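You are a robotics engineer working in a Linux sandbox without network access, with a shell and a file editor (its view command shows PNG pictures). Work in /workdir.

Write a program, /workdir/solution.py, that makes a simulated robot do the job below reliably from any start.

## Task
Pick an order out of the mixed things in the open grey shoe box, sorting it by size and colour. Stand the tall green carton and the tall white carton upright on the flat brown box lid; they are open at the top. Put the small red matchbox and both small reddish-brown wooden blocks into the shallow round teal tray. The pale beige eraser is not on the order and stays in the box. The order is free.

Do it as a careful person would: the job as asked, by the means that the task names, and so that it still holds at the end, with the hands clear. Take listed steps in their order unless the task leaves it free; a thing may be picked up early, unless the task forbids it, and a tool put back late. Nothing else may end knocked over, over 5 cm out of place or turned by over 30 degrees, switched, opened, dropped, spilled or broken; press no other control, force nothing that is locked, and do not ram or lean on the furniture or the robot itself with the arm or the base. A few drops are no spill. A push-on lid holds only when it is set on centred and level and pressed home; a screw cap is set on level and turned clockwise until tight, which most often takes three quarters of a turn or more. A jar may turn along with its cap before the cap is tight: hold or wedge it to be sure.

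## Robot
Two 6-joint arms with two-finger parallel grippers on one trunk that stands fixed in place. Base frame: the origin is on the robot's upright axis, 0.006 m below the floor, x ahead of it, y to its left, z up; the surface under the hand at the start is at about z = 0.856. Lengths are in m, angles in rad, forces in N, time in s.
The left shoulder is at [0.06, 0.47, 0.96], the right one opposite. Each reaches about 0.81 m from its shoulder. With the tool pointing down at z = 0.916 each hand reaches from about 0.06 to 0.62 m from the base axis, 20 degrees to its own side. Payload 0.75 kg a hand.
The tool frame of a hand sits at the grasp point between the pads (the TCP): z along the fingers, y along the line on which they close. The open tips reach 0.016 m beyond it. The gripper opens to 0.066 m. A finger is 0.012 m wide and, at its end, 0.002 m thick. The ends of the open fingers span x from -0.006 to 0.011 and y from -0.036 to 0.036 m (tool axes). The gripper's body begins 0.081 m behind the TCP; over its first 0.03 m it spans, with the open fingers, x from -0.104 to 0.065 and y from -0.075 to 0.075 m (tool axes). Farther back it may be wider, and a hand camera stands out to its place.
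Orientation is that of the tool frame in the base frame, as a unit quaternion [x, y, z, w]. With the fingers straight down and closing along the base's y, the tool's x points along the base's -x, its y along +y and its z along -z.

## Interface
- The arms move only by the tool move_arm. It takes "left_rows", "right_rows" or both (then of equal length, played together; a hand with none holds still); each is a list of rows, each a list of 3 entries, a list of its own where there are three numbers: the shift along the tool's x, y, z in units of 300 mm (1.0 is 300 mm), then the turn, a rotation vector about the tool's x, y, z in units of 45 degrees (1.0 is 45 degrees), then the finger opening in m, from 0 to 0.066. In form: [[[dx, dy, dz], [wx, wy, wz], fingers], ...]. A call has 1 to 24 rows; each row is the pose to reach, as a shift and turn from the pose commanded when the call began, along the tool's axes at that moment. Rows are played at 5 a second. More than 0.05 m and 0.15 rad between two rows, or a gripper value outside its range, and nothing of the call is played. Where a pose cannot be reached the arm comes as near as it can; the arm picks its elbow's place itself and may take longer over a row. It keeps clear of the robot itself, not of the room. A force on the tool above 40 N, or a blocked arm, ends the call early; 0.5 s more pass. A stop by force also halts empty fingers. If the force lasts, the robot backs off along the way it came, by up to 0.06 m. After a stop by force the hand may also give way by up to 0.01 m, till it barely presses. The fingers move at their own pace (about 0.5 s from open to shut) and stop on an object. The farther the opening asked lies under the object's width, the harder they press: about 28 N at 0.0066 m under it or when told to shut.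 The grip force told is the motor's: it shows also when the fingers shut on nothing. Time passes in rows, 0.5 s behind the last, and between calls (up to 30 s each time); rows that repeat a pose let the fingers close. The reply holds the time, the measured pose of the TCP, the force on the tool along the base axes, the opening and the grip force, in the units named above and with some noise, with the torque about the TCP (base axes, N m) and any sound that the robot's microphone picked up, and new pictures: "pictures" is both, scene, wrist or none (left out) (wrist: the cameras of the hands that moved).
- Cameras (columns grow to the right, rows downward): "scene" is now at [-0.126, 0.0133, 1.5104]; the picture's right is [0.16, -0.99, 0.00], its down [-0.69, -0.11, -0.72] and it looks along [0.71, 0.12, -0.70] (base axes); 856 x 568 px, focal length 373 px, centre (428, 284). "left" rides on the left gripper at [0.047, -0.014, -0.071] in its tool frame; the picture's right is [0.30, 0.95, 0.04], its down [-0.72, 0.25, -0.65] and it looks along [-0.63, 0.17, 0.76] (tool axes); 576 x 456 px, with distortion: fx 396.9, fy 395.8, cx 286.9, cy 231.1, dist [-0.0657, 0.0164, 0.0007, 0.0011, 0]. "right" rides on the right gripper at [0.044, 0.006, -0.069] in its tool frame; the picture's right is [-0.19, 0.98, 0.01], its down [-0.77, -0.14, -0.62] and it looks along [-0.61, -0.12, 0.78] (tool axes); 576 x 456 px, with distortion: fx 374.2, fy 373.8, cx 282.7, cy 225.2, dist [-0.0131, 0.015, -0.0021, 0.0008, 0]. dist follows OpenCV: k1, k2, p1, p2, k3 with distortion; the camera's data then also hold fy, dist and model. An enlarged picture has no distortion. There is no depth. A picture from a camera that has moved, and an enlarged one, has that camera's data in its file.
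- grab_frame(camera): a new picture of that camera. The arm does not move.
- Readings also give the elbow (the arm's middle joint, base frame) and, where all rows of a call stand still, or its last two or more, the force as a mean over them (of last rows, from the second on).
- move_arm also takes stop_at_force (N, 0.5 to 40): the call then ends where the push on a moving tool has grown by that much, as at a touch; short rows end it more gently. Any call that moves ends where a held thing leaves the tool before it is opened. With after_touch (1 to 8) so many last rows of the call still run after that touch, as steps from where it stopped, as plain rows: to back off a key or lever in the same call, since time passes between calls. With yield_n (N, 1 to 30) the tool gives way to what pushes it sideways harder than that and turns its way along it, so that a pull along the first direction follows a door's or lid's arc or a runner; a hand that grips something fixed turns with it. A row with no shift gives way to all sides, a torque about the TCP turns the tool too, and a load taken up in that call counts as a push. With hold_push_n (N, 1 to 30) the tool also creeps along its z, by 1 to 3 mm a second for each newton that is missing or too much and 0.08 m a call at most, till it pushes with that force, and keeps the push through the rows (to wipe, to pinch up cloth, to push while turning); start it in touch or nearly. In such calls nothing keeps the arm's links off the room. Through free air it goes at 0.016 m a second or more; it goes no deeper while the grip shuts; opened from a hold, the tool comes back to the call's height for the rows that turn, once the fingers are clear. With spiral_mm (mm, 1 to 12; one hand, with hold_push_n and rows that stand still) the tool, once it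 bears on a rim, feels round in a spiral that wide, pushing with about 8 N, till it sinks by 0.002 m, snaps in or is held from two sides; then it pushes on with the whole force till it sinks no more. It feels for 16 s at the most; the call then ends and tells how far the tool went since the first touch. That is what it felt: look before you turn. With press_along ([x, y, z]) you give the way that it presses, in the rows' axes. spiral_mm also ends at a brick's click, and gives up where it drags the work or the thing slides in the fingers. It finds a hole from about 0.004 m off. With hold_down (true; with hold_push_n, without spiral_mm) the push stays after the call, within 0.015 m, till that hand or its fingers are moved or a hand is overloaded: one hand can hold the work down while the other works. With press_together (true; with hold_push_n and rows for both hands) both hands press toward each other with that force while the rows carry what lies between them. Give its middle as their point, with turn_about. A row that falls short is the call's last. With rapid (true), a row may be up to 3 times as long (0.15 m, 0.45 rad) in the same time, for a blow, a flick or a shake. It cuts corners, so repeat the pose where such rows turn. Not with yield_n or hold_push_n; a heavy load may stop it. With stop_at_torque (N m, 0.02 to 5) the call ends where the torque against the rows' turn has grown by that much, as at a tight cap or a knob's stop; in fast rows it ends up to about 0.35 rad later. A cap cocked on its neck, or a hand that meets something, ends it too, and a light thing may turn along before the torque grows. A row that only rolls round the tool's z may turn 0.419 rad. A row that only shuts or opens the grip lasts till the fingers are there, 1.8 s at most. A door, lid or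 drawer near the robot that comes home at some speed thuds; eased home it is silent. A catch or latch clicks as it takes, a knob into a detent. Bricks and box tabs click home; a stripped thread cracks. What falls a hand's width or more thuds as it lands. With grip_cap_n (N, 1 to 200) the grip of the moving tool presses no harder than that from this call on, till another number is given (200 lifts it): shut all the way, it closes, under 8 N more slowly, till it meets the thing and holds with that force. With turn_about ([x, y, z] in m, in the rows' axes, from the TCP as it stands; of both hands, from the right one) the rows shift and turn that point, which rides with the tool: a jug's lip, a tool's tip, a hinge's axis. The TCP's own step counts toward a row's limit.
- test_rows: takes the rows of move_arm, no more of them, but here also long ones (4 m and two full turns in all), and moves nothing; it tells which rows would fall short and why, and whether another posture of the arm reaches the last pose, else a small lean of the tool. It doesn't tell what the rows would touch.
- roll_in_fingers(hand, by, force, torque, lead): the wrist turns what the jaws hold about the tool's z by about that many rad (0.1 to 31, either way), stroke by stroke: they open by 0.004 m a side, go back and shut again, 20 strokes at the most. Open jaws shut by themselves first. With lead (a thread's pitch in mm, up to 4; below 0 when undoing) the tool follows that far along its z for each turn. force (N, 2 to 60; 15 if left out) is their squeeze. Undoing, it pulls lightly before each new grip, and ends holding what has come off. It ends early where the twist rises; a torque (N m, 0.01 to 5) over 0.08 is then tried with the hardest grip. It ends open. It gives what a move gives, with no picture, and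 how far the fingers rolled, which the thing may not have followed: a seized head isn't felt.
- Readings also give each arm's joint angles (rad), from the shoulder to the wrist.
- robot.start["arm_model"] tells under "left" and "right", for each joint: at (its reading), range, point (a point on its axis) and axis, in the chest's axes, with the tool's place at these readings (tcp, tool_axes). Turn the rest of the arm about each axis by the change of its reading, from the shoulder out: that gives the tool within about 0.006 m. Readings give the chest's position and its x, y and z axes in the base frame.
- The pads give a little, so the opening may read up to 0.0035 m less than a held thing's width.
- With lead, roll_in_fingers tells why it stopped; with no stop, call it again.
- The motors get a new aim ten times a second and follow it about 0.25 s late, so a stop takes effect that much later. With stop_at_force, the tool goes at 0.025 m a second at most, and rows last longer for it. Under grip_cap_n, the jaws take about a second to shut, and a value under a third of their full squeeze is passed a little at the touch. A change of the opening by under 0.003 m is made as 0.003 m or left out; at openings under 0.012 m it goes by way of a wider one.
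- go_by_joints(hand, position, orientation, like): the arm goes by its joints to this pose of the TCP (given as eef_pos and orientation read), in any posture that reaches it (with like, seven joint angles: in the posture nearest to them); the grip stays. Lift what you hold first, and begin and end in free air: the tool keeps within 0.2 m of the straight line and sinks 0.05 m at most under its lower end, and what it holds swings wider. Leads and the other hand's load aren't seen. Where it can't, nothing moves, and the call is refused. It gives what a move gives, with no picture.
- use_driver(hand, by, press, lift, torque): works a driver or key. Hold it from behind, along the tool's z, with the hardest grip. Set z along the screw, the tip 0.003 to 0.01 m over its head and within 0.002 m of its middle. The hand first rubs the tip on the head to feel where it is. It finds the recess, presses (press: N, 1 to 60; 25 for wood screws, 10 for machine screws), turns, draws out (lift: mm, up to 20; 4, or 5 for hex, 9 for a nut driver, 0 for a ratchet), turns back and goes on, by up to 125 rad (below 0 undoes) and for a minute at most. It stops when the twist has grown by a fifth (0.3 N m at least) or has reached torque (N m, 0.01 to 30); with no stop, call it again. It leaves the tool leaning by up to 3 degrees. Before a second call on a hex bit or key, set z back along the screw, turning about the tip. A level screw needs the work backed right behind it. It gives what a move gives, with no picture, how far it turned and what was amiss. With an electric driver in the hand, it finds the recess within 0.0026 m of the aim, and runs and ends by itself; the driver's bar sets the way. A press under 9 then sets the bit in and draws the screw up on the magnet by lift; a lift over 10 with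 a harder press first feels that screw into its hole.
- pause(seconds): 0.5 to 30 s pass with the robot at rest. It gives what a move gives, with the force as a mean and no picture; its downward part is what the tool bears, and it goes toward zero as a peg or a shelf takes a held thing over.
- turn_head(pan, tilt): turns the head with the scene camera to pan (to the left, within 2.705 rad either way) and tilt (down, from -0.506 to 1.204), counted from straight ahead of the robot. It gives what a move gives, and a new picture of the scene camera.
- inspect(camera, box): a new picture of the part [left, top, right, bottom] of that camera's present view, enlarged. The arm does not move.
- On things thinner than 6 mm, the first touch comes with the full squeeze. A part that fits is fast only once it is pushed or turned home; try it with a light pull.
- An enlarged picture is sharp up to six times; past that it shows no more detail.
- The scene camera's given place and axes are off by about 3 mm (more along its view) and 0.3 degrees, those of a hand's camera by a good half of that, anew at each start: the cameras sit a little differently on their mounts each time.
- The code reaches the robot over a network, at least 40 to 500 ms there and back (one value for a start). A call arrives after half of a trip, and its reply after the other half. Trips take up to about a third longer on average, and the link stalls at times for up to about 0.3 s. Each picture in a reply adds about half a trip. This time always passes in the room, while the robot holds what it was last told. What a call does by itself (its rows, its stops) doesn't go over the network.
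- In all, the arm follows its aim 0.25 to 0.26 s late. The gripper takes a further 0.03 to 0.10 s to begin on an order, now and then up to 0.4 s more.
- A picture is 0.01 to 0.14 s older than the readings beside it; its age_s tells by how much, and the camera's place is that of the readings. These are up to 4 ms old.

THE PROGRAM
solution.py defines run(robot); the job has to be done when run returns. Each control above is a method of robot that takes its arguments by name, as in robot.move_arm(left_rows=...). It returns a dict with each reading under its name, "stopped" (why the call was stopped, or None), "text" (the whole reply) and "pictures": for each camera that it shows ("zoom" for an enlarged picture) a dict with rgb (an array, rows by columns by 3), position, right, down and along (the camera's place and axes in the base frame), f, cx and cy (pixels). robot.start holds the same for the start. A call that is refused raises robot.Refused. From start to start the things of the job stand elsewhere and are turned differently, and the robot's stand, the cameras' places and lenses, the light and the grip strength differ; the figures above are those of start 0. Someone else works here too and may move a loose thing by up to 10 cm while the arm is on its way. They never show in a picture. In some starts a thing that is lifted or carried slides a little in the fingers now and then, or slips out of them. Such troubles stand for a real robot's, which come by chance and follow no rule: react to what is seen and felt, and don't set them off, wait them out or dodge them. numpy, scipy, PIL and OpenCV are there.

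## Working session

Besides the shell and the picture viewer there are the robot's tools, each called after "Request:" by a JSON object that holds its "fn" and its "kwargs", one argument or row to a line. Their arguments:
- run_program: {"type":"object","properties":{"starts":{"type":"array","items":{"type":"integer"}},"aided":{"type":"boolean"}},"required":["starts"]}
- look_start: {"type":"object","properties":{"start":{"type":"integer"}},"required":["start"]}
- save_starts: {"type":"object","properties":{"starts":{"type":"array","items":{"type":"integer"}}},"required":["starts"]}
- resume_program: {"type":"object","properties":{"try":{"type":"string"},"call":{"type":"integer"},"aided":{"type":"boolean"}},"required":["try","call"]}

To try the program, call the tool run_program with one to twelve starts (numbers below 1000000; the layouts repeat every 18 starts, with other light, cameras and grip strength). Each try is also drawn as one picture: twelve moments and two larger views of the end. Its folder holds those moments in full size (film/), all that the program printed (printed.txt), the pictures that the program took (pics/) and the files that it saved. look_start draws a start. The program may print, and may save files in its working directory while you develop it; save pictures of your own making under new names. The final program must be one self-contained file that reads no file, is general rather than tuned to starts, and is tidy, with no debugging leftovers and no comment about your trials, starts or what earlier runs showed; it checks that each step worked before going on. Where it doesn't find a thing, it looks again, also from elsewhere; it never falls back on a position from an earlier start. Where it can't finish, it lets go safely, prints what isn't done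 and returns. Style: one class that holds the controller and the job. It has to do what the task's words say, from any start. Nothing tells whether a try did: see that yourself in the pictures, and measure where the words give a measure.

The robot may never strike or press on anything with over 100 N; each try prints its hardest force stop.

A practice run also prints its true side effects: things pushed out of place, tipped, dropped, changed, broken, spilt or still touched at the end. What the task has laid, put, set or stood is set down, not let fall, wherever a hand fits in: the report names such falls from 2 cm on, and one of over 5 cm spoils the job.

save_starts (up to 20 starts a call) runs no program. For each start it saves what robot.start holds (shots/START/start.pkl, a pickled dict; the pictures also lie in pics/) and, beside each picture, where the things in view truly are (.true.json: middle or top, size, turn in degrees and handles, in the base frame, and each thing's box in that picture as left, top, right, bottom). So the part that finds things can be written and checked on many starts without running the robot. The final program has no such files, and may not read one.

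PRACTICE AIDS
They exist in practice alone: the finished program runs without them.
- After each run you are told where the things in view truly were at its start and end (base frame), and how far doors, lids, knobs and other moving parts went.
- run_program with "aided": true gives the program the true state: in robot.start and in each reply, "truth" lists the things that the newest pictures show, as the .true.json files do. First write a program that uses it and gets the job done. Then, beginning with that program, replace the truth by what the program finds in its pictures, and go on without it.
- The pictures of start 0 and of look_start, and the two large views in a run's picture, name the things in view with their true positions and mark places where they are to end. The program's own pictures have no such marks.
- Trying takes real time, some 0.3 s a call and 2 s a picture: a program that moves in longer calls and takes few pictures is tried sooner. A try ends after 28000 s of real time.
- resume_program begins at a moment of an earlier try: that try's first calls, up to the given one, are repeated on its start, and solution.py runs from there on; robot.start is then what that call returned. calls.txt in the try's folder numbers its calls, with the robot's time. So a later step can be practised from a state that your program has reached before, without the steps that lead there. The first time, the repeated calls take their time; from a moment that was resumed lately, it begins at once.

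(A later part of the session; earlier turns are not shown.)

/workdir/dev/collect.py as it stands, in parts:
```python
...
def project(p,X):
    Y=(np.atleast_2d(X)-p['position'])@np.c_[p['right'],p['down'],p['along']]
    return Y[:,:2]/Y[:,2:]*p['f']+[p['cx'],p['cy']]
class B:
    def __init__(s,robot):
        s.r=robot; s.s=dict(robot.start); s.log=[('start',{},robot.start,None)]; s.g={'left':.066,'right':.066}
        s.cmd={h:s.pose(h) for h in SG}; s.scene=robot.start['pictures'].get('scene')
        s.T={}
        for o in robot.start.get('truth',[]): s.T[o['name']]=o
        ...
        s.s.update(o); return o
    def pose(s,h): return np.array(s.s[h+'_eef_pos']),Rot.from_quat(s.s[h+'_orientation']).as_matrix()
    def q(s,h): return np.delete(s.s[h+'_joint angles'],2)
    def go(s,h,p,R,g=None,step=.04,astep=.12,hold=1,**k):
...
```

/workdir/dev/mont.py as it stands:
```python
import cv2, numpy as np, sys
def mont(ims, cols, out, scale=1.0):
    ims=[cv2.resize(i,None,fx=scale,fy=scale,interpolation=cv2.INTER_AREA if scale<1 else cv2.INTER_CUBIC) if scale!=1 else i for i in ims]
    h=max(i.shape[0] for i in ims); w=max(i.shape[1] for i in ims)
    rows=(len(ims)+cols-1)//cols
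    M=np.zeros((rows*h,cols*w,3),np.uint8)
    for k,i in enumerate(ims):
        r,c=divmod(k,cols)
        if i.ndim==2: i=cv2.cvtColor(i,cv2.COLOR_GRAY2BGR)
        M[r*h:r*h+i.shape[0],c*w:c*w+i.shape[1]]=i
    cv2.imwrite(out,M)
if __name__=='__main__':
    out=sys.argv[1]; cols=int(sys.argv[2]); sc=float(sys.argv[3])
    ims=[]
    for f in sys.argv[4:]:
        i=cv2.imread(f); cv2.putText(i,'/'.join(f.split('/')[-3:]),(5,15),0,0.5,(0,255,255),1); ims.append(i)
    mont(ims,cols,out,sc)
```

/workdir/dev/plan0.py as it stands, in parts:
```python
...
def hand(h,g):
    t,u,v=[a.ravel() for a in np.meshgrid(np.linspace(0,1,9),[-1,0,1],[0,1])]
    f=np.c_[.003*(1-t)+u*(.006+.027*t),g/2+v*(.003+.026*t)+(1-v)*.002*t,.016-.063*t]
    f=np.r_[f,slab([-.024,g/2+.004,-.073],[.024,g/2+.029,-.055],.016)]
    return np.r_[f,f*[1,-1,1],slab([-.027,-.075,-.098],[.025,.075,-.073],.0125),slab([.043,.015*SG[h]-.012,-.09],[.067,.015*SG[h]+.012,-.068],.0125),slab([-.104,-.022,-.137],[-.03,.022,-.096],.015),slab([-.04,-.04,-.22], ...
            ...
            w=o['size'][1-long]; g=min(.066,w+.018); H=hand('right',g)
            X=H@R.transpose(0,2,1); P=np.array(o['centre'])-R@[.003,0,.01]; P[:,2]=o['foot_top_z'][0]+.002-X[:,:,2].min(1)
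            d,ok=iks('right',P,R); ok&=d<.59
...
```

Request:
{"fn": "run_program", "kwargs": {
  "starts": [36,39,40,47,49,53],
  "aided": true
}}

```text
start 36: the program ran to its end; ended at 104 s after 37 calls; force stops 0; side effects: none; picture: runs/008_start36/film.png
truly, at the start (base frame, m): pasta box middle [0.447, 0.14, 0.949], turned 8.0 degrees; box lid middle [0.448, 0.361, 0.874], turned -94.0 degrees; fragrant rice box middle [0.437, 0.067, 0.947], turned -176.0 degrees; matchbox middle [0.439, -0.022, 0.867], turned -76.0 degrees; teal lid top [0.433, -0.334, 0.86], turned -173.0 degrees; cedar block middle [0.509, -0.015, 0.869], turned 140.0 degrees; shoe box middle [0.432, 0.027, 0.916], turned -94.0 degrees; suede eraser middle [0.469, -0.096, 0.87], turned -94.0 degrees; tub lid middle [0.433, -0.334, 0.866], turned -173.0 degrees
truly, at the end (base frame, m): pasta box middle [0.447, 0.14, 0.949], turned 8.0 degrees; box lid middle [0.448, 0.361, 0.874], turned -94.0 degrees; fragrant rice box middle [0.437, 0.067, 0.947], turned -176.0 degrees; matchbox middle [0.439, -0.022, 0.867], turned -76.0 degrees; teal lid top [0.433, -0.334, 0.86], turned -173.0 degrees; cedar block middle [0.509, -0.015, 0.869], turned 140.0 degrees; cedar block middle [0.384, -0.011, 0.869], turned 89.0 degrees; tub lid middle [0.433, -0.334, 0.866], turned -173.0 degrees; serving spoon middle [0.607, -0.347, 0.922], turned -92.0 degrees; mesh scourer middle [0.609, -0.473, 0.901]; steel bowl middle [0.689, -0.379, 0.982], turned -94.0 degrees; right table drawer middle [0.462, -0.4, 0.755], slid to 0.0 (shut 0.0, open 0.32)
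truly, parts that move: right table drawer slides from 0 (shut) to 320 (open) mm: 0 at the start, 0 to 0 on the way, 0 at the end; shoe tongue turns from 0 (shut) to 60 (open) degrees: -1.1 at the start, -1.1 to -1.1 on the way, -1.1 at the end; right eyelet flap turns from 0 (shut) to 95 (open) degrees: -0.4 at the start, -0.4 to -0.4 on the way, -0.4 at the end; left table drawer slides from 0 (shut) to 320 (open) mm: 0 at the start, 0 to 0 on the way, 0 at the end; left eyelet flap turns from 0 (shut) to 95 (open) degrees: -0.5 at the start, -0.5 to -0.5 on the way, -0.5 at the end; shoe tongue turns from 0 (shut) to 60 (open) degrees: -0.3 at the start, -0.3 to -0.3 on the way, -0.3 at the end; shoe tongue turns from 0 (shut) to 60 (open) degrees: -1.1 at the start, -1.1 to -1.1 on the way, -1.1 at the end; shoe tongue turns from 0 (shut) to 60 (open) degrees: -1.1 at the start, -1.1 to -1.1 on the way, -1.1 at the end

start 39: the program ran to its end; ended at 97 s after 36 calls; force stops 0; side effects: none; picture: runs/008_start39/film.png
truly, at the start (base frame, m): pasta box middle [0.373, -0.012, 0.962], turned 167.0 degrees; box lid middle [0.397, 0.206, 0.875], turned -95.0 degrees; fragrant rice box middle [0.363, -0.098, 0.947], turned 165.0 degrees; matchbox middle [0.381, -0.192, 0.868], turned -11.0 degrees; teal lid top [0.338, -0.46, 0.861], turned -51.0 degrees; cedar block middle [0.445, -0.167, 0.87], turned -83.0 degrees; cedar block middle [0.316, -0.175, 0.87], turned -105.0 degrees; suede eraser middle [0.412, -0.253, 0.871], turned -93.0 degrees; shoe box middle [0.374, -0.131, 0.917], turned -93.0 degrees; tub lid middle [0.338, -0.46, 0.867], turned -51.0 degrees; lace end middle [0.654, -0.225, 0.913]; shoe tongue middle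 [0.68, -0.206, 0.951], turned to -1.1 degrees (shut 0.0, open 60.0); left table drawer middle [0.442, 0.044, 0.757], slid to 0.0 (shut 0.0, open 0.32); drinking glass middle [0.64, -0.413, 0.912], turned -93.0 degrees; serving spoon middle [0.553, -0.503, 0.923], turned -91.0 degrees; wooden stirring paddle middle [0.641, -0.462, 0.923], turned -93.0 degrees
truly, at the end (base frame, m): pasta box middle [0.373, -0.012, 0.962], turned 167.0 degrees; box lid middle [0.397, 0.206, 0.875], turned -95.0 degrees; fragrant rice box middle [0.363, -0.098, 0.947], turned 165.0 degrees; matchbox middle [0.381, -0.192, 0.868], turned -11.0 degrees; teal lid top [0.338, -0.46, 0.861], turned -51.0 degrees; cedar block middle [0.445, -0.167, 0.87], turned -83.0 degrees; tub lid middle [0.338, -0.46, 0.867], turned -51.0 degrees; serving spoon middle [0.553, -0.503, 0.923], turned -91.0 degrees; steel bowl middle [0.635, -0.534, 0.983], turned -93.0 degrees; suede eraser middle [0.412, -0.253, 0.871], turned -93.0 degrees; table spoon middle [0.569, -0.485, 0.88], turned -94.0 degrees; mesh scourer middle [0.556, -0.629, 0.902]; fork middle [0.581, -0.479, 0.879], turned 88.0 degrees; drinking glass middle [0.64, -0.413, 0.912], turned -93.0 degrees; wooden stirring paddle middle [0.641, -0.462, 0.923], turned -93.0 degrees; right table drawer middle [0.409, -0.557, 0.757], slid to 0.0 (shut 0.0, open 0.32)
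truly, parts that move: shoe tongue turns from 0 (shut) to 60 (open) degrees: -1.1 at the start, -1.1 to -1.1 on the way, -1.1 at the end; left table drawer slides from 0 (shut) to 320 (open) mm: 0 at the start, 0 to 0 on the way, 0 at the end; right table drawer slides from 0 (shut) to 320 (open) mm: 0 at the start, 0 to 0 on the way, 0 at the end; shoe tongue turns from 0 (shut) to 60 (open) degrees: -1.1 at the start, -1.1 to -1.1 on the way, -1.1 at the end; shoe tongue turns from 0 (shut) to 60 (open) degrees: -1.1 at the start, -1.1 to -1.1 on the way, -1.1 at the end

start 40: the program ran to its end; ended at 98 s after 37 calls; force stops 0; side effects: none; picture: runs/008_start40/film.png
truly, at the start (base frame, m): pasta box middle [0.386, 0.029, 0.943], turned -166.0 degrees; box lid middle [0.377, 0.257, 0.86], turned -89.0 degrees; fragrant rice box middle [0.391, -0.041, 0.933], turned 15.0 degrees; matchbox middle [0.33, -0.124, 0.853], turned 146.0 degrees; teal lid top [0.362, -0.378, 0.846], turned 166.0 degrees; cedar block middle [0.448, -0.128, 0.855], turned 41.0 degrees; cedar block middle [0.394, -0.117, 0.855], turned -94.0 degrees; shoe box middle [0.389, -0.078, 0.902], turned -89.0 degrees; suede eraser middle [0.436, -0.197, 0.856], turned -89.0 degrees; tub lid middle [0.362, -0.378, 0.852], turned 166.0 degrees; left table drawer middle [0.444, 0.102, 0.742], slid to 0.0 (shut 0.0, open 0.32); lace end middle [0.675, -0.15, 0.898]; left sneaker's shoelace middle [0.644, 0.017, 0.87]; shoe tongue middle [0.7, -0.13, 0.935], turned to -1.1 degrees (shut 0.0, open 60.0)
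truly, at the end (base frame, m): pasta box middle [0.386, 0.029, 0.943], turned -166.0 degrees; box lid middle [0.377, 0.257, 0.86], turned -89.0 degrees; fragrant rice box middle [0.391, -0.041, 0.933], turned 15.0 degrees; teal lid top [0.362, -0.378, 0.846], turned 166.0 degrees; cedar block middle [0.448, -0.128, 0.855], turned 41.0 degrees; cedar block middle [0.394, -0.117, 0.855], turned -94.0 degrees; tub lid middle [0.362, -0.378, 0.852], turned 166.0 degrees; serving spoon middle [0.595, -0.435, 0.908], turned -87.0 degrees; steel bowl middle [0.679, -0.46, 0.968], turned -89.0 degrees; mesh scourer middle [0.608, -0.561, 0.887]; suede eraser middle [0.436, -0.197, 0.856], turned -89.0 degrees
truly, parts that move: left table drawer slides from 0 (shut) to 320 (open) mm: 0 at the start, 0 to 0 on the way, 0 at the end; shoe tongue turns from 0 (shut) to 60 (open) degrees: -1.1 at the start, -1.1 to -0.3 on the way, -1.1 at the end; left eyelet flap turns from 0 (shut) to 95 (open) degrees: -0.5 at the start, -0.5 to -0.5 on the way, -0.5 at the end; right eyelet flap turns from 0 (shut) to 95 (open) degrees: -0.4 at the start, -0.4 to -0.4 on the way, -0.4 at the end; shoe tongue turns from 0 (shut) to 60 (open) degrees: -1.1 at the start, -1.1 to -1.1 on the way, -1.1 at the end; shoe tongue turns from 0 (shut) to 60 (open) degrees: -1.1 at the start, -1.1 to -1.1 on the way, -1.1 at the end

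start 47: the program ran to its end; ended at 86 s after 36 calls; force stops 0; side effects: none; picture: runs/008_start47/film.png
truly, at the start (base frame, m): pasta box middle [0.368, -0.018, 0.948], turned 2.0 degrees; box lid middle [0.354, 0.204, 0.871], turned -86.0 degrees; fragrant rice box middle [0.394, -0.1, 0.945], turned -160.0 degrees; matchbox middle [0.331, -0.193, 0.864], turned -82.0 degrees; teal lid top [0.364, -0.43, 0.857], turned 88.0 degrees; cedar block middle [0.446, -0.173, 0.868], turned 165.0 degrees; cedar block middle [0.38, -0.181, 0.868], turned -95.0 degrees; shoe box middle [0.383, -0.13, 0.913], turned -86.0 degrees; suede eraser middle [0.436, -0.247, 0.867], turned -86.0 degrees; tub lid middle [0.364, -0.43, 0.864], turned 88.0 degrees; left table drawer middle [0.429, 0.051, 0.753], slid to 0.0 (shut 0.0, open 0.32); left sneaker's shoelace middle [0.633, -0.028, 0.882]; serving spoon middle [0.607, -0.477, 0.92], turned -84.0 degrees; lace end middle [0.673, -0.188, 0.91]; shoe tongue middle [0.696, -0.167, 0.947], turned to -1.1 degrees (shut 0.0, open 60.0); drinking glass middle [0.682, -0.377, 0.908], turned -86.0 degrees
truly, at the end (base frame, m): pasta box middle [0.368, -0.018, 0.948], turned 2.0 degrees; box lid middle [0.354, 0.204, 0.871], turned -86.0 degrees; fragrant rice box middle [0.394, -0.1, 0.945], turned -160.0 degrees; teal lid top [0.364, -0.43, 0.857], turned 88.0 degrees; cedar block middle [0.446, -0.173, 0.868], turned 165.0 degrees; cedar block middle [0.38, -0.181, 0.868], turned -95.0 degrees; tub lid middle [0.364, -0.43, 0.864], turned 88.0 degrees; serving spoon middle [0.607, -0.477, 0.92], turned -84.0 degrees; suede eraser middle [0.436, -0.247, 0.867], turned -86.0 degrees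; steel bowl middle [0.693, -0.497, 0.979], turned -86.0 degrees; mesh scourer middle [0.626, -0.602, 0.898]; lace end middle [0.689, 0.374, 0.925]; drinking glass middle [0.682, -0.377, 0.908], turned -86.0 degrees; shoe box middle [0.383, -0.13, 0.913], turned -86.0 degrees; wooden stirring paddle middle [0.689, -0.425, 0.919], turned -86.0 degrees; shoe tongue middle [0.723, 0.355, 0.98], turned to 0.1 degrees (shut 0.0, open 60.0)
truly, parts that move: left table drawer slides from 0 (shut) to 320 (open) mm: 0 at the start, 0 to 0 on the way, 0 at the end; shoe tongue turns from 0 (shut) to 60 (open) degrees: -1.1 at the start, -1.1 to 0.1 on the way, 0.1 at the end; right eyelet flap turns from 0 (shut) to 95 (open) degrees: -0.6 at the start, -0.6 to -0.6 on the way, -0.6 at the end; left eyelet flap turns from 0 (shut) to 95 (open) degrees: -0.6 at the start, -0.6 to -0.6 on the way, -0.6 at the end; shoe tongue turns from 0 (shut) to 60 (open) degrees: -1.1 at the start, -1.1 to -1.1 on the way, -1.1 at the end; shoe tongue turns from 0 (shut) to 60 (open) degrees: 0.1 at the start, 0.1 to 0.1 on the way, 0.1 at the end

start 49: the program ran to its end; ended at 90 s after 37 calls; force stops 0; side effects: none; picture: runs/008_start49/film.png
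truly, at the start (base frame, m): pasta box middle [0.472, 0.123, 0.952], turned -175.0 degrees; box lid middle [0.436, 0.348, 0.863], turned -85.0 degrees; fragrant rice box middle [0.474, 0.044, 0.934], turned -169.0 degrees; matchbox middle [0.484, -0.055, 0.857], turned 125.0 degrees; teal lid top [0.486, -0.373, 0.85], turned -179.0 degrees; cedar block middle [0.528, -0.018, 0.859], turned 109.0 degrees; shoe box middle [0.472, 0.008, 0.906], turned -85.0 degrees; suede eraser middle [0.527, -0.108, 0.86], turned -85.0 degrees; left table drawer middle [0.514, 0.19, 0.745], slid to 0.0 (shut 0.0, open 0.32); tub lid middle [0.486, -0.373, 0.856], turned -179.0 degrees
truly, at the end (base frame, m): pasta box middle [0.472, 0.123, 0.952], turned -175.0 degrees; box lid middle [0.436, 0.348, 0.863], turned -85.0 degrees; fragrant rice box middle [0.474, 0.044, 0.934], turned -169.0 degrees; matchbox middle [0.484, -0.055, 0.857], turned 125.0 degrees; teal lid top [0.486, -0.373, 0.85], turned -179.0 degrees; cedar block middle [0.528, -0.018, 0.859], turned 109.0 degrees; cedar block middle [0.421, -0.058, 0.859], turned -86.0 degrees; tub lid middle [0.486, -0.373, 0.856], turned -179.0 degrees
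truly, parts that move: left table drawer slides from 0 (shut) to 320 (open) mm: 0 at the start, 0 to 0 on the way, 0 at the end; shoe tongue turns from 0 (shut) to 60 (open) degrees: -1.1 at the start, -1.1 to -1.1 on the way, -1.1 at the end; right eyelet flap turns from 0 (shut) to 95 (open) degrees: -0.4 at the start, -0.4 to -0.4 on the way, -0.4 at the end; left eyelet flap turns from 0 (shut) to 95 (open) degrees: -0.6 at the start, -0.6 to -0.6 on the way, -0.6 at the end; shoe tongue turns from 0 (shut) to 60 (open) degrees: -0.3 at the start, -0.3 to -0.3 on the way, -0.3 at the end; shoe tongue turns from 0 (shut) to 60 (open) degrees: -1.1 at the start, -1.1 to -1.1 on the way, -1.1 at the end; right table drawer slides from 0 (shut) to 320 (open) mm: 0 at the start, 0 to 0 on the way, 0 at the end

start 53: the program ran to its end; ended at 99 s after 38 calls; force stops 0; side effects: none; picture: runs/008_start53/film.png
truly, at the start (base frame, m): pasta box middle [0.347, -0.057, 0.956], turned -20.0 degrees; box lid middle [0.349, 0.164, 0.872], turned -92.0 degrees; fragrant rice box middle [0.349, -0.139, 0.95], turned 178.0 degrees; teal lid top [0.327, -0.471, 0.858], turned -112.0 degrees; cedar block middle [0.41, -0.224, 0.869], turned 70.0 degrees; cedar block middle [0.346, -0.211, 0.869], turned -150.0 degrees; shoe box middle [0.343, -0.171, 0.915], turned -92.0 degrees; suede eraser middle [0.383, -0.292, 0.868], turned -92.0 degrees; tub lid middle [0.327, -0.471, 0.865], turned -112.0 degrees; left table drawer middle [0.407, 0.005, 0.754], slid to 0.0 (shut 0.0, open 0.32); lace end middle [0.625, -0.259, 0.911]; shoe tongue middle [0.65, -0.24, 0.948], turned to -1.1 degrees (shut 0.0, open 60.0); drinking glass middle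 [0.614, -0.448, 0.91], turned -92.0 degrees; left sneaker's shoelace middle [0.609, -0.099, 0.883]; lace end middle [0.671, -0.202, 0.907]; lace end middle [0.684, -0.325, 0.911]
truly, at the end (base frame, m): pasta box middle [0.347, -0.057, 0.956], turned -20.0 degrees; box lid middle [0.349, 0.164, 0.872], turned -92.0 degrees; fragrant rice box middle [0.349, -0.139, 0.95], turned 178.0 degrees; matchbox middle [0.286, -0.209, 0.865], turned -92.0 degrees; teal lid top [0.327, -0.471, 0.858], turned -112.0 degrees; cedar block middle [0.41, -0.224, 0.869], turned 70.0 degrees; cedar block middle [0.346, -0.211, 0.869], turned -150.0 degrees; tub lid middle [0.327, -0.471, 0.865], turned -112.0 degrees; serving spoon middle [0.529, -0.54, 0.921], turned -90.0 degrees; steel bowl middle [0.612, -0.569, 0.981], turned -92.0 degrees; suede eraser middle [0.383, -0.292, 0.868], turned -92.0 degrees; table spoon middle [0.545, -0.522, 0.878], turned -93.0 degrees; drinking glass middle [0.614, -0.448, 0.91], turned -92.0 degrees; wooden stirring paddle middle [0.616, -0.497, 0.92], turned -92.0 degrees; mesh scourer middle [0.535, -0.665, 0.9]; shoe box middle [0.343, -0.171, 0.915], turned -92.0 degrees
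truly, parts that move: left table drawer slides from 0 (shut) to 320 (open) mm: 0 at the start, 0 to 0 on the way, 0 at the end; shoe tongue turns from 0 (shut) to 60 (open) degrees: -1.1 at the start, -1.1 to -1.1 on the way, -1.1 at the end; shoe tongue turns from 0 (shut) to 60 (open) degrees: -1.1 at the start, -1.1 to -1.1 on the way, -1.1 at the end; shoe tongue turns from 0 (shut) to 60 (open) degrees: -1.1 at the start, -1.1 to -1.1 on the way, -1.1 at the end; right table drawer slides from 0 (shut) to 320 (open) mm: 0 at the start, 0 to 0 on the way, 0 at the end
```

```bash
cd /workdir; python3 dev/mont.py view/b.png 6 0.55 $(ls runs/008_start39/pics/*left.png | tail -6) $(ls runs/008_start47/pics/*right.png | tail -6)  $(ls runs/008_start53/pics/*right.png | tail -6); sed -i "s/^N=.*/N={'right':4,'left':3}/" solution.py
```

```text
(no output)
```

View /workdir/view/b.png

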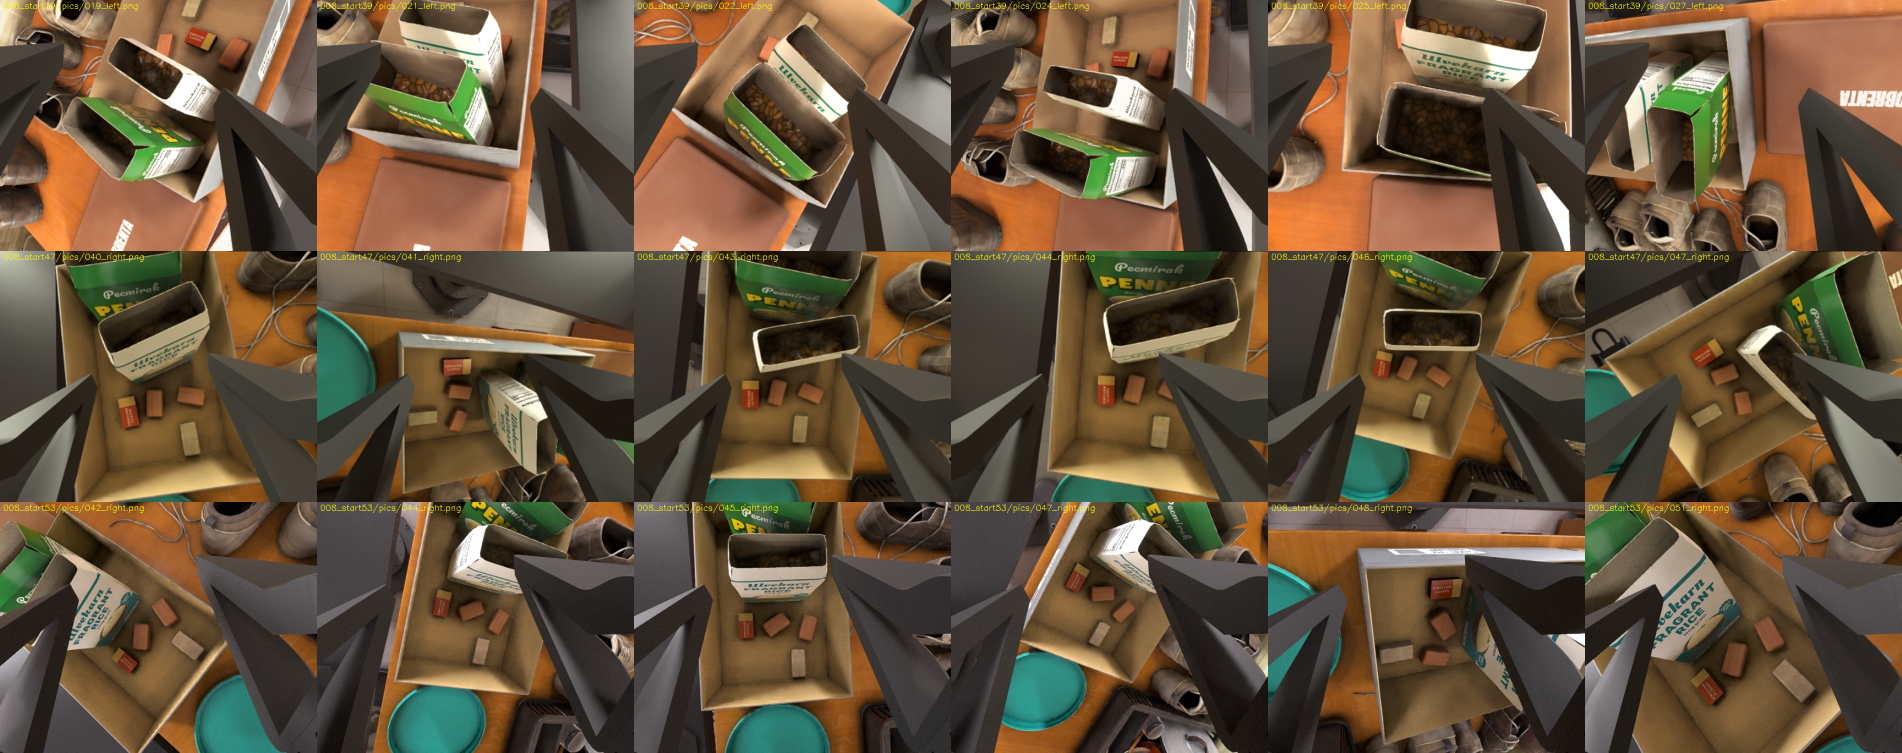

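```bash
cd /workdir && mkdir -p src && cat > src/a_geom.py <<'E'
"""Picks an order out of a shoe box: two cartons onto the lid, three small things into the tray.

Things are found by fitting their outlines to the edges in the pictures. The shoe box serves as
the landmark by which each hand camera corrects the pose that its arm reports. Grasps are chosen
from a grid of candidates by reach and by the room that is left around the hand.
"""
import itertools
from types import SimpleNamespace as Record

import cv2
import numpy as np
from scipy.spatial.transform import Rotation

# ---------------------------------------------------------------- the arms

SIDE = {"left": -1, "right": 1}
SHOULDER = {hand: np.array([0.06, -0.47 * side, 0.96]) for hand, side in SIDE.items()}
UPPER_ARM, ELBOW_CRANK, FOREARM, WRIST_TO_TCP = 0.30585, 0.19595, 0.3, 0.19974
TOOL_IN_LINK = np.array([[0.0, 0, 1], [0, 1, 0], [-1, 0, 0]])
DOWN = np.diag([-1.0, 1, -1])
UP = np.array([0.0, 0, 1])
OPEN = 0.066


def turn(axes, *angles):
    """Rotation matrices for turns about the moving axes; the angles may be arrays."""
    angles = np.stack(np.broadcast_arrays(*angles), -1)
    flat = Rotation.from_euler(axes, angles.reshape(-1, len(axes))).as_matrix()
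    return flat.reshape(angles.shape[:-1] + (3, 3))


def spin(vector):
    """Rotation matrices for rotation vectors."""
    return Rotation.from_rotvec(vector).as_matrix()


def spin_vector(matrix):
    return Rotation.from_matrix(matrix).as_rotvec()


def norm(vectors):
    return np.linalg.norm(vectors, axis=-1)


def carry(points, position, axes):
    """Points of a frame in the base frame, for one pose of that frame or for many."""
    return points @ np.swapaxes(axes, -1, -2) + np.asarray(position)[..., None, :]


def forward(hand, joints):
    """Position and axes of the tool, and its shift and turn for a turn of each joint."""
    side = SIDE[hand]
    base = turn("Z", side * joints[0])
    elbow = SHOULDER[hand] + base @ turn("Y", joints[1] + ELBOW_CRANK) @ UP * UPPER_ARM
    forearm = base @ turn("YX", joints[1] + joints[2] - np.pi / 2, side * joints[3])
    wrist = elbow + forearm[:, 0] * FOREARM
    link = forearm @ turn("YX", joints[4], side * joints[5])
    tcp = wrist + link[:, 0] * WRIST_TO_TCP
    axes = np.array([side * UP, base[:, 1], base[:, 1],
                     side * forearm[:, 0], forearm[:, 1], side * link[:, 0]])
    pivots = np.array([SHOULDER[hand], SHOULDER[hand], elbow, wrist, wrist, wrist])
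    return tcp, link @ TOOL_IN_LINK, np.c_[np.cross(axes, tcp - pivots), axes].T


def inverse(hand, position, axes):
    """Joint angles for one tool pose or many; beyond its reach the arm comes out straight."""
    side = SIDE[hand]
    wrist = position - WRIST_TO_TCP * axes[..., 2] - SHOULDER[hand]
    heading = np.arctan2(wrist[..., 1], wrist[..., 0])
    cosine = (norm(wrist) ** 2 - UPPER_ARM ** 2 - FOREARM ** 2) / (2 * UPPER_ARM * FOREARM)
    bend = np.arccos(np.clip(cosine, -1, 1))
    lean = (np.arctan2(norm(wrist[..., :2]), wrist[..., 2])
            - np.arctan2(FOREARM * np.sin(bend), UPPER_ARM + FOREARM * np.cos(bend)))
    rest = np.swapaxes(turn("ZY", heading, lean + bend - np.pi / 2), -1, -2) @ axes @ TOOL_IN_LINK.T
    return np.stack([side * heading, lean - ELBOW_CRANK, bend + ELBOW_CRANK,
                     side * np.arctan2(rest[..., 1, 0], -rest[..., 2, 0]),
                     np.arccos(np.clip(rest[..., 0, 0], -1, 1)),
                     side * np.arctan2(rest[..., 0, 1], rest[..., 0, 2])], -1)

E
cat > src/c_vision.py <<'E'

# ---------------------------------------------------------------- pictures

EDGE_BINS = 16


def make_view(picture):
    """A picture without distortion, as brightness and two hues, with maps of its edges."""
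    rgb, f = picture["rgb"], picture["f"]
    centre = np.array([picture["cx"], picture["cy"]]) - 0.5
    if picture.get("dist") is not None:
        lens = np.array([[f, 0, centre[0]], [0, picture.get("fy", f), centre[1]], [0, 0, 1]])
        ideal = np.array([[f, 0, centre[0]], [0, f, centre[1]], [0, 0, 1]])
        maps = cv2.initUndistortRectifyMap(lens, np.array(picture["dist"], float), None, ideal,
                                           rgb.shape[1::-1], cv2.CV_32FC1)
        rgb = cv2.remap(rgb, *maps, cv2.INTER_LINEAR, borderMode=cv2.BORDER_REPLICATE)
    red, green, blue = cv2.split(np.log(cv2.GaussianBlur(rgb.astype(np.float32), (0, 0), 1.5) + 8))
    lab = cv2.cvtColor(cv2.GaussianBlur(rgb.astype(np.float32) / 255, (0, 0), 0.9), cv2.COLOR_RGB2Lab)
    lab *= np.float32([1, 1.5, 1.5]) / (cv2.blur(lab[..., 0], (15, 15)) + 30)[..., None]
    axes = Rotation.from_matrix(np.c_[picture["right"], picture["down"], picture["along"]])
    usable = np.zeros(rgb.shape[:2], np.uint8)
    usable[4:-4, 4:-4] = 1
    return Record(rgb=rgb, lab=lab, light=(red + green + blue) / 3, red=red - green, yellow=green - blue,
                  f=f, centre=centre, eye=np.array(picture["position"], float), axes=axes.as_matrix(),
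                  usable=usable, edge_gap=edge_gaps(lab))


def edge_gaps(lab):
    """For each direction, how far each pixel is from the nearest edge that runs that way."""
    dx, dy = (cv2.Sobel(lab, cv2.CV_32F, a, 1 - a) / 8 for a in (1, 0))
    xx, yy, xy = (dx * dx).sum(-1), (dy * dy).sum(-1), (dx * dy).sum(-1)
    across = np.arctan2(2 * xy, xx - yy) / 2
    strength = 1e4 * np.sqrt(np.hypot(2 * xy, xx - yy))
    least = max(70.0, 2.5 * float(np.percentile(strength, 30)))
    edges = cv2.Canny((strength * np.cos(across)).astype(np.int16),
                      (strength * np.sin(across)).astype(np.int16), least, 2 * least, L2gradient=True)
    bins = (across / np.pi + 0.5) * EDGE_BINS
    gaps = []
    for index in range(EDGE_BINS):
        alike = abs((bins - index + EDGE_BINS / 2) % EDGE_BINS - EDGE_BINS / 2) < 1.3
        gaps.append(cv2.distanceTransform(np.uint8(~(alike & (edges > 0))), cv2.DIST_L2, 3))
    return np.minimum(gaps, 200)


def project(view, points, eye=None, axes=None):
    """Pixels of points, for the view's own camera pose or for other poses of that camera."""
    eye, axes = (view.eye, view.axes) if eye is None else (eye, axes)
    local = (points - eye[..., None, :]) @ axes
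    return local[..., :2] / np.maximum(local[..., 2:], 1e-3) * view.f + view.centre


def unproject(view, pixels, height):
    """Where the rays through these pixels reach a height."""
    rays = np.c_[(np.atleast_2d(pixels) - view.centre) / view.f, np.ones(np.size(pixels) // 2)]
    rays = rays @ view.axes.T
    return view.eye + rays * (height - view.eye[2]) / np.minimum(rays[:, 2:], -1e-3)


def cells(view, pixels):
    """Row and column indices of pixels, held inside the picture."""
    rows, columns = view.usable.shape
    return (np.clip(pixels[..., 1] + 0.5, 0, rows - 1).astype(int),
            np.clip(pixels[..., 0] + 0.5, 0, columns - 1).astype(int))


def edge_score(view, strokes, tolerance):
    """Share of the strokes (pairs of pixels along a model's edges) that lie on like edges."""
    start, run = strokes[..., 0::2, :], strokes[..., 1::2, :] - strokes[..., 0::2, :]
    bins = np.rint(np.arctan2(run[..., 1], run[..., 0]) / np.pi * EDGE_BINS).astype(int) % EDGE_BINS
    at = cells(view, start)
    match = 1 / (1 + (view.edge_gap[(bins,) + at] / tolerance) ** 2)
    return np.where(view.usable[at], match, 0.3).mean(-1)


def stroke_slopes(draw, guess):
    """Pixels and normals of the strokes, and how each parameter shifts them along the normals."""
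    strokes = draw(guess + np.r_[np.zeros((1, len(guess))), 1e-3 * np.eye(len(guess))])
    start, run = strokes[:, 0::2], strokes[0, 1::2] - strokes[0, 0::2]
    normals = run[:, ::-1] * [1, -1] / np.maximum(norm(run), 1e-9)[:, None]
    return start[0], normals, ((start[1:] - start[0]) * normals).sum(-1).T / 1e-3


def nearest_edges(view, pixels, normals, radius):
    """Offset along each normal to the best edge within the radius, and how clear that edge is."""
    offsets = np.arange(-radius - 1.5, radius + 1.6, 0.5)
    across = pixels[:, None] + offsets[:, None] * normals[:, None]
    profile = sum(cv2.remap(view.lab, np.float32(across + step * normals[:, None, ::-1] * [1, -1]), None,
                            cv2.INTER_LINEAR, borderMode=cv2.BORDER_REPLICATE) for step in (-2, 0, 2))
    slope = norm(profile[:, 4:] - profile[:, :-4]) / 6
    before, middle, after, offsets = slope[:, :-2], slope[:, 1:-1], slope[:, 2:], offsets[3:-3]
    peaks = middle * ((middle >= before) & (middle > after))
    best = np.arange(len(pixels)), (peaks / (1 + (offsets / radius) ** 2)).argmax(1)
    shift = 0.25 * (after - before)[best] / np.maximum((2 * middle - before - after)[best], 1e-6)
    clear = np.clip(peaks[best] / 0.02, 0, 1) ** 2 * view.usable[cells(view, pixels)]
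    return offsets[best] + np.clip(shift, -0.5, 0.5), clear


def polish(view, draw, guess):
    """Pulls the strokes onto the nearest edges; gives the parameters and their covariance."""
    for radius in (4, 3, 3, 2, 2):
        pixels, normals, slopes = stroke_slopes(draw, guess)
        offsets, clear = nearest_edges(view, pixels, normals, radius)
        step = np.zeros(len(guess))
        for _ in range(3):
            weights = 0.25 * clear / (1 + ((offsets - slopes @ step) / (0.4 * radius)) ** 2)
            covariance = np.linalg.inv(slopes.T @ (slopes * weights[:, None]) + np.eye(len(guess)))
            step = covariance @ (slopes.T @ (weights * offsets) - guess)
        guess = guess + step
    return guess, covariance


def fit(view, draw, count, bonus=None, tries=3000):
    """The best values of `count` parameters, each scaled to be about -1 to 1 beforehand.

    `draw` gives the strokes for rows of parameters, `bonus` any further score for them.
    """
    def score(rows, tolerance):
        total = edge_score(view, draw(rows), tolerance) - 0.004 * (rows ** 2).sum(-1)
        return total + bonus(rows) if bonus else total

    random = np.random.default_rng(0)
    slopes = stroke_slopes(draw, np.zeros(count))[2]
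    metric = slopes.T @ slopes / len(slopes)
    rows = np.r_[np.zeros((1, count)), random.normal(size=(tries, count))]
    scale = np.clip(np.sqrt(np.trace(metric)) / 3, 3, 24)
    while True:
        ranked = rows[np.argsort(-score(rows, max(0.6 * scale, 1.5)))[:400]]
        kept = []
        while len(ranked) and len(kept) < 16:
            kept.append(ranked[0])
            apart = ranked - ranked[0]
            ranked = ranked[((apart @ metric) * apart).sum(-1) > scale ** 2]
        if scale < 2:
            break
        spread = np.linalg.cholesky(np.linalg.inv(4 * np.eye(count) + 3 * metric / scale ** 2))
        around = np.repeat(kept, 70, axis=0)
        rows = np.r_[kept, around + random.normal(size=around.shape) @ spread.T]
        scale *= 0.72
    polished = [polish(view, draw, row) for row in kept[:5]]
    scores = score(np.array([row for row, _ in polished]), 1.5)
    values, covariance = polished[scores.argmax()]
    return Record(values=values, covariance=covariance, score=scores.max(),
                  edges=edge_score(view, draw(values[None]), 1.5)[0])

E
cat > src/b_things.py <<'E'

# ---------------------------------------------------------------- the things

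BOX_SIZE = np.array([0.2205, 0.3205, 0.1205])
LID_SIZE = np.array([0.209, 0.309, 0.0355])
TRAY_SIZE = np.array([0.208, 0.208, 0.021])
WALL, FLOOR = 0.003, 0.004
CARTONS = ("green carton", "white carton")
# A carton's mouth as a share of its length and width, and its shoulder as a share of its height.
MOUTH = {"green carton": (0.92, 0.8, 0.87), "white carton": (0.9, 0.7, 0.85)}


def new_thing(name, position, yaw, size):
    """A thing with the middle of its foot at `position`."""
    return Record(name=name, position=np.array(position, float), axes=turn("Z", yaw),
                  size=np.array(size, float))


def yaw_of(thing):
    return np.arctan2(thing.axes[1, 0], thing.axes[0, 0])


def within(thing, points):
    """Points in a thing's own frame."""
    return (points - thing.position) @ thing.axes


def solids(thing):
    """The cuboids that make up a thing, each as middle, axes and half size."""
    length, width, height = thing.size
    parts = [([0, 0, height / 2], thing.size)]
    if thing.name == "box":
        parts = [([side * (length - WALL) / 2, 0, height / 2], [WALL, width, height]) for side in (1, -1)]
        parts += [([0, side * (width - WALL) / 2, height / 2], [length, WALL, height]) for side in (1, -1)]
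    elif thing.name in CARTONS:
        along, across, shoulder = MOUTH[thing.name]
        shoulder = (1 + shoulder) / 2
        parts = [([0, 0, shoulder * height / 2], thing.size * [1, 1, shoulder]),
                 ([0, 0, height / 2], thing.size * [along, across, 1])]
    return [(thing.position + thing.axes @ middle, thing.axes, np.array(size) / 2) for middle, size in parts]


def hidden(eye, points, cuboids):
    """Which points have one of the cuboids between them and the eye."""
    result = np.zeros(len(points), bool)
    reach = 1 - 0.004 / norm(points - eye)
    for middle, axes, half in cuboids:
        start, run = (eye - middle) @ axes, (points - eye) @ axes + 1e-12
        near, far = np.sort([(-half + 0.0005 - start) / run, (half - 0.0005 - start) / run], axis=0)
        result |= np.maximum(near.max(-1), 0) < np.minimum(far.min(-1), reach)
    return result


def ring(along, across, height):
    return np.array([[along, across, 2 * height], [-along, across, 2 * height],
                     [-along, -across, 2 * height], [along, -across, 2 * height]]) / 2


def outline(thing, eye, spacing):
    """Short strokes (point pairs, as shares of its size) along the edges that a thing shows."""
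    size, eye = thing.size, within(thing, eye)
    facing = np.array([eye[1], -eye[0], -eye[1], eye[0]]) > size[[1, 0, 1, 0]] / 2
    foot, top, lines = ring(1, 1, 0), ring(1, 1, 1), []
    shoulder = top
    if thing.name == "tray":
        angles = np.linspace(0, 2 * np.pi, 61)
        rim = np.c_[np.cos(angles) / 2, np.sin(angles) / 2, np.ones(61)]
        rim[(rim[:, :2] * (eye[:2] - rim[:, :2] * size[:2])).sum(-1) > 0, 2] = 0.2
        lines = list(zip(rim, rim[1:]))
    else:
        if thing.name == "box":
            top = top - np.sign(top) * WALL / size * np.c_[facing[[3, 1, 1, 3]], facing[[0, 0, 2, 2]], [0] * 4]
            inner = 1 - 2 * WALL / size[:2]
            lines += list(zip(ring(*inner, 0.3), ring(*inner, 1)))
        elif thing.name in CARTONS:
            top, shoulder = ring(*MOUTH[thing.name][:2], 1), ring(1, 1, MOUTH[thing.name][2])
        for side in range(4):
            lines.append((top[side], top[side - 3]))
            if facing[side]:
                lines.append((foot[side], foot[side - 3]))
            if facing[side] or facing[side - 1]:
                lines.append((foot[side], shoulder[side]))
    strokes = []
    for start, end in lines:
        count = max(1, round(norm((end - start) * size) / spacing))
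        shares = (np.arange(count)[:, None] + [0.5, 0.55]) / count
        strokes.append(start + (0.04 + 0.92 * shares.reshape(-1, 1)) * (end - start))
    return np.concatenate(strokes)


def finger_corners(opening):
    """Corners of the finger on the tool's +y side."""
    sections = ((0.017, -0.004, 0.01, 0.0, 0.003), (-0.046, -0.034, 0.035, 0.002, 0.03))
    return np.array([[x, opening / 2 + y, z] for z, *spans in sections for x in spans[:2] for y in spans[2:]])

E
cat > dev/lib.py <<'E'
import sys,glob,pickle,json,time; sys.path.insert(0,'/workdir/dev')
for _f in sorted(glob.glob('/workdir/src/*.py')): exec(compile(open(_f).read(),_f,'exec'))
from mont import mont
from plan0 import things as true_things
np.set_printoptions(precision=1,suppress=True,linewidth=220)
NM={'pasta box':'green carton','fragrant rice box':'white carton','shoe box':'box','box lid':'lid','matchbox':'matchbox','cedar block':'block','suede eraser':'eraser','teal lid':'tray'}
def conv(o):
    n=NM.get(o['name'])
    if n is None: return None
    if n=='tray': return new_thing(n,np.array(o['top'])-[0,0,.004],0,TRAY_SIZE)
    p=[*o['centre'][:2],o['foot_top_z'][0]]; y=np.radians(o.get('yaw',0))
    if n=='box': return new_thing(n,p,y+np.pi/2,BOX_SIZE)
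    if n=='lid': return new_thing(n,p,y+np.pi/2,LID_SIZE)
    return new_thing(n,p,y,o['size'])
def truth(s): return [t for t in map(conv,true_things(s)) if t]
def named(T,n): return [t for t in T if t.name==n][0]
def dots(im,st,col=(255,0,255)):
    for a in st[0::2]:
        if abs(a).max()<3000: cv2.circle(im,(int(a[0]*16),int(a[1]*16)),16,col,-1,cv2.LINE_AA,4)
def bgr(v):
    im=v.rgb[...,::-1].copy(); im[v.usable==0]=im[v.usable==0]//2+np.uint8([60,0,0]); return im
def label(im,t): cv2.putText(im,t,(5,20),0,.6,(0,255,255),2); return im
def mask_fingers(v,p,R,g):
    for s in (1,-1):
        c=finger_corners(g)*[1,s,1]
        pts=np.concatenate([c[:4]+(c[4:]-c[:4])*t for t in np.linspace(0,1,12)])
        X=carry(pts,p,R); X=X[(X-v.eye)@v.axes[:,2]>.004]
        hull=cv2.convexHull(np.int32(project(v,X))); cv2.fillConvexPoly(v.usable,hull,0); cv2.polylines(v.usable,[hull],True,0,24)
E
cat > dev/t1.py <<'E'
from lib import *
out={}
for st in (36,39,40,47,49,53):
    L=pickle.load(open(f'/workdir/runs/008_start{st}/log.pkl','rb')); T=truth(st); ims=[]; res=[]
    S=[s for t in T for s in solids(t) if t.name!='tray']
    v=make_view([o for n,k,o,c in L if n=='inspect'][1]['pictures']['zoom'])
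    box=named(T,'box'); sk=outline(box,v.eye,.01); sk=sk[np.repeat(~hidden(v.eye,carry(sk[::2]*box.size,box.position,box.axes),S),2)]
    A=np.array([.005,.005,.005,.02,.001,.002])
    r=fit(v,lambda z:project(v,carry(sk*(box.size+np.c_[z[:,4]*A[4],0*z[:,4],z[:,5]*A[5]])[:,None],box.position+z[:,:3]*A[:3],turn('Z',yaw_of(box)+z[:,3]*A[3]))),6)
    print(st,'scene',r.values*A*1000,round(r.edges,2))
    prevq={}
    for n,k,o,c in L[1:]:
        for h in SIDE:
            if h+'_rows' not in k: continue
            q=np.delete(o[h+'_joint angles'],2); dq=q-prevq.get(h,q); prevq[h]=q
            if h not in o['pictures']: continue
            t0=time.time()
            v=make_view(o['pictures'][h]); p=np.array(o[h+'_eef_pos']); R=Rotation.from_quat(o[h+'_orientation']).as_matrix()
            mask_fingers(v,p,R,.066)
            X=np.concatenate([carry(outline(t,v.eye,.012 if t.name=='box' else .012)*t.size,t.position,t.axes) for t in T if t.name in('box',)+CARTONS])
            u=project(v,X[::2]); ok=~hidden(v.eye,X[::2],S)&(abs(u-v.centre)<[310,250]).all(1)
            X=X[np.repeat(ok,2)]
            A=np.array([.005]*3+[.04]*3)
            def draw(z):
                D=spin(z[:,3:]*A[3:]); return project(v,X,p+z[:,:3]*A[:3]+D@(v.eye-p),D@v.axes)
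            r=fit(v,draw,6); d=r.values*A
            eye=p+d[:3]+spin(d[3:])@(v.eye-p)
            X=np.concatenate([carry(outline(t,eye,.005)*t.size,t.position,t.axes) for t in T if t.name in('box','lid','matchbox','block','eraser')])
            X=X[np.repeat(~hidden(eye,X[::2],S),2)]; X=X[np.repeat(v.usable[cells(v,draw(r.values[None])[0,::2])]>0,2)]
            z,C=polish(v,draw,r.values); d=z*A; e=edge_score(v,draw(z[None]),1.5)[0]
            res.append(dict(h=h,q=q,dq=dq,d=d,C=C*np.outer(A,A),e=e,p=p,R=R,pic=o['pictures'][h]))
            if st in(36,): print(h,d[:3]*1000,np.degrees(d[3:]),round(r.edges,2),round(e,2),np.sqrt(np.diag(C))*A*1000,round(time.time()-t0,1))
            im=bgr(v); dots(im,draw(z[None])[0]); ims.append(label(im,f'{h} {e:.2f}'))
    out[st]=res; mont(ims[5:17],4,f'/workdir/view/t{st}.png',.85)
pickle.dump(out,open('/workdir/dev/poses.pkl','wb'))
E
python3 dev/t1.py
```

```text
Traceback (most recent call last):
  File "/workdir/dev/t1.py", line 9, in <module>
    r=fit(v,lambda z:project(v,carry(sk*(box.size+np.c_[z[:,4]*A[4],0*z[:,4],z[:,5]*A[5]])[:,None],box.position+z[:,:3]*A[:3],turn('Z',yaw_of(box)+z[:,3]*A[3]))),6)
  File "/workdir/src/c_vision.py", line 139, in fit
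    polished = [polish(view, draw, row) for row in kept[:5]]
                ~~~~~~^^^^^^^^^^^^^^^^^
  File "/workdir/src/c_vision.py", line 102, in polish
    offsets, clear = nearest_edges(view, pixels, normals, radius)
                     ~~~~~~~~~~~~~^^^^^^^^^^^^^^^^^^^^^^^^^^^^^^^
  File "/workdir/src/c_vision.py", line 95, in nearest_edges
    return offsets[best] + np.clip(shift, -0.5, 0.5), clear
           ~~~~~~~^^^^^^
IndexError: too many indices for array: array is 1-dimensional, but 2 were indexed
```

View /workdir/view/t36.png

```text
The path /workdir/view/t36.png does not exist. Please provide a valid path.
```

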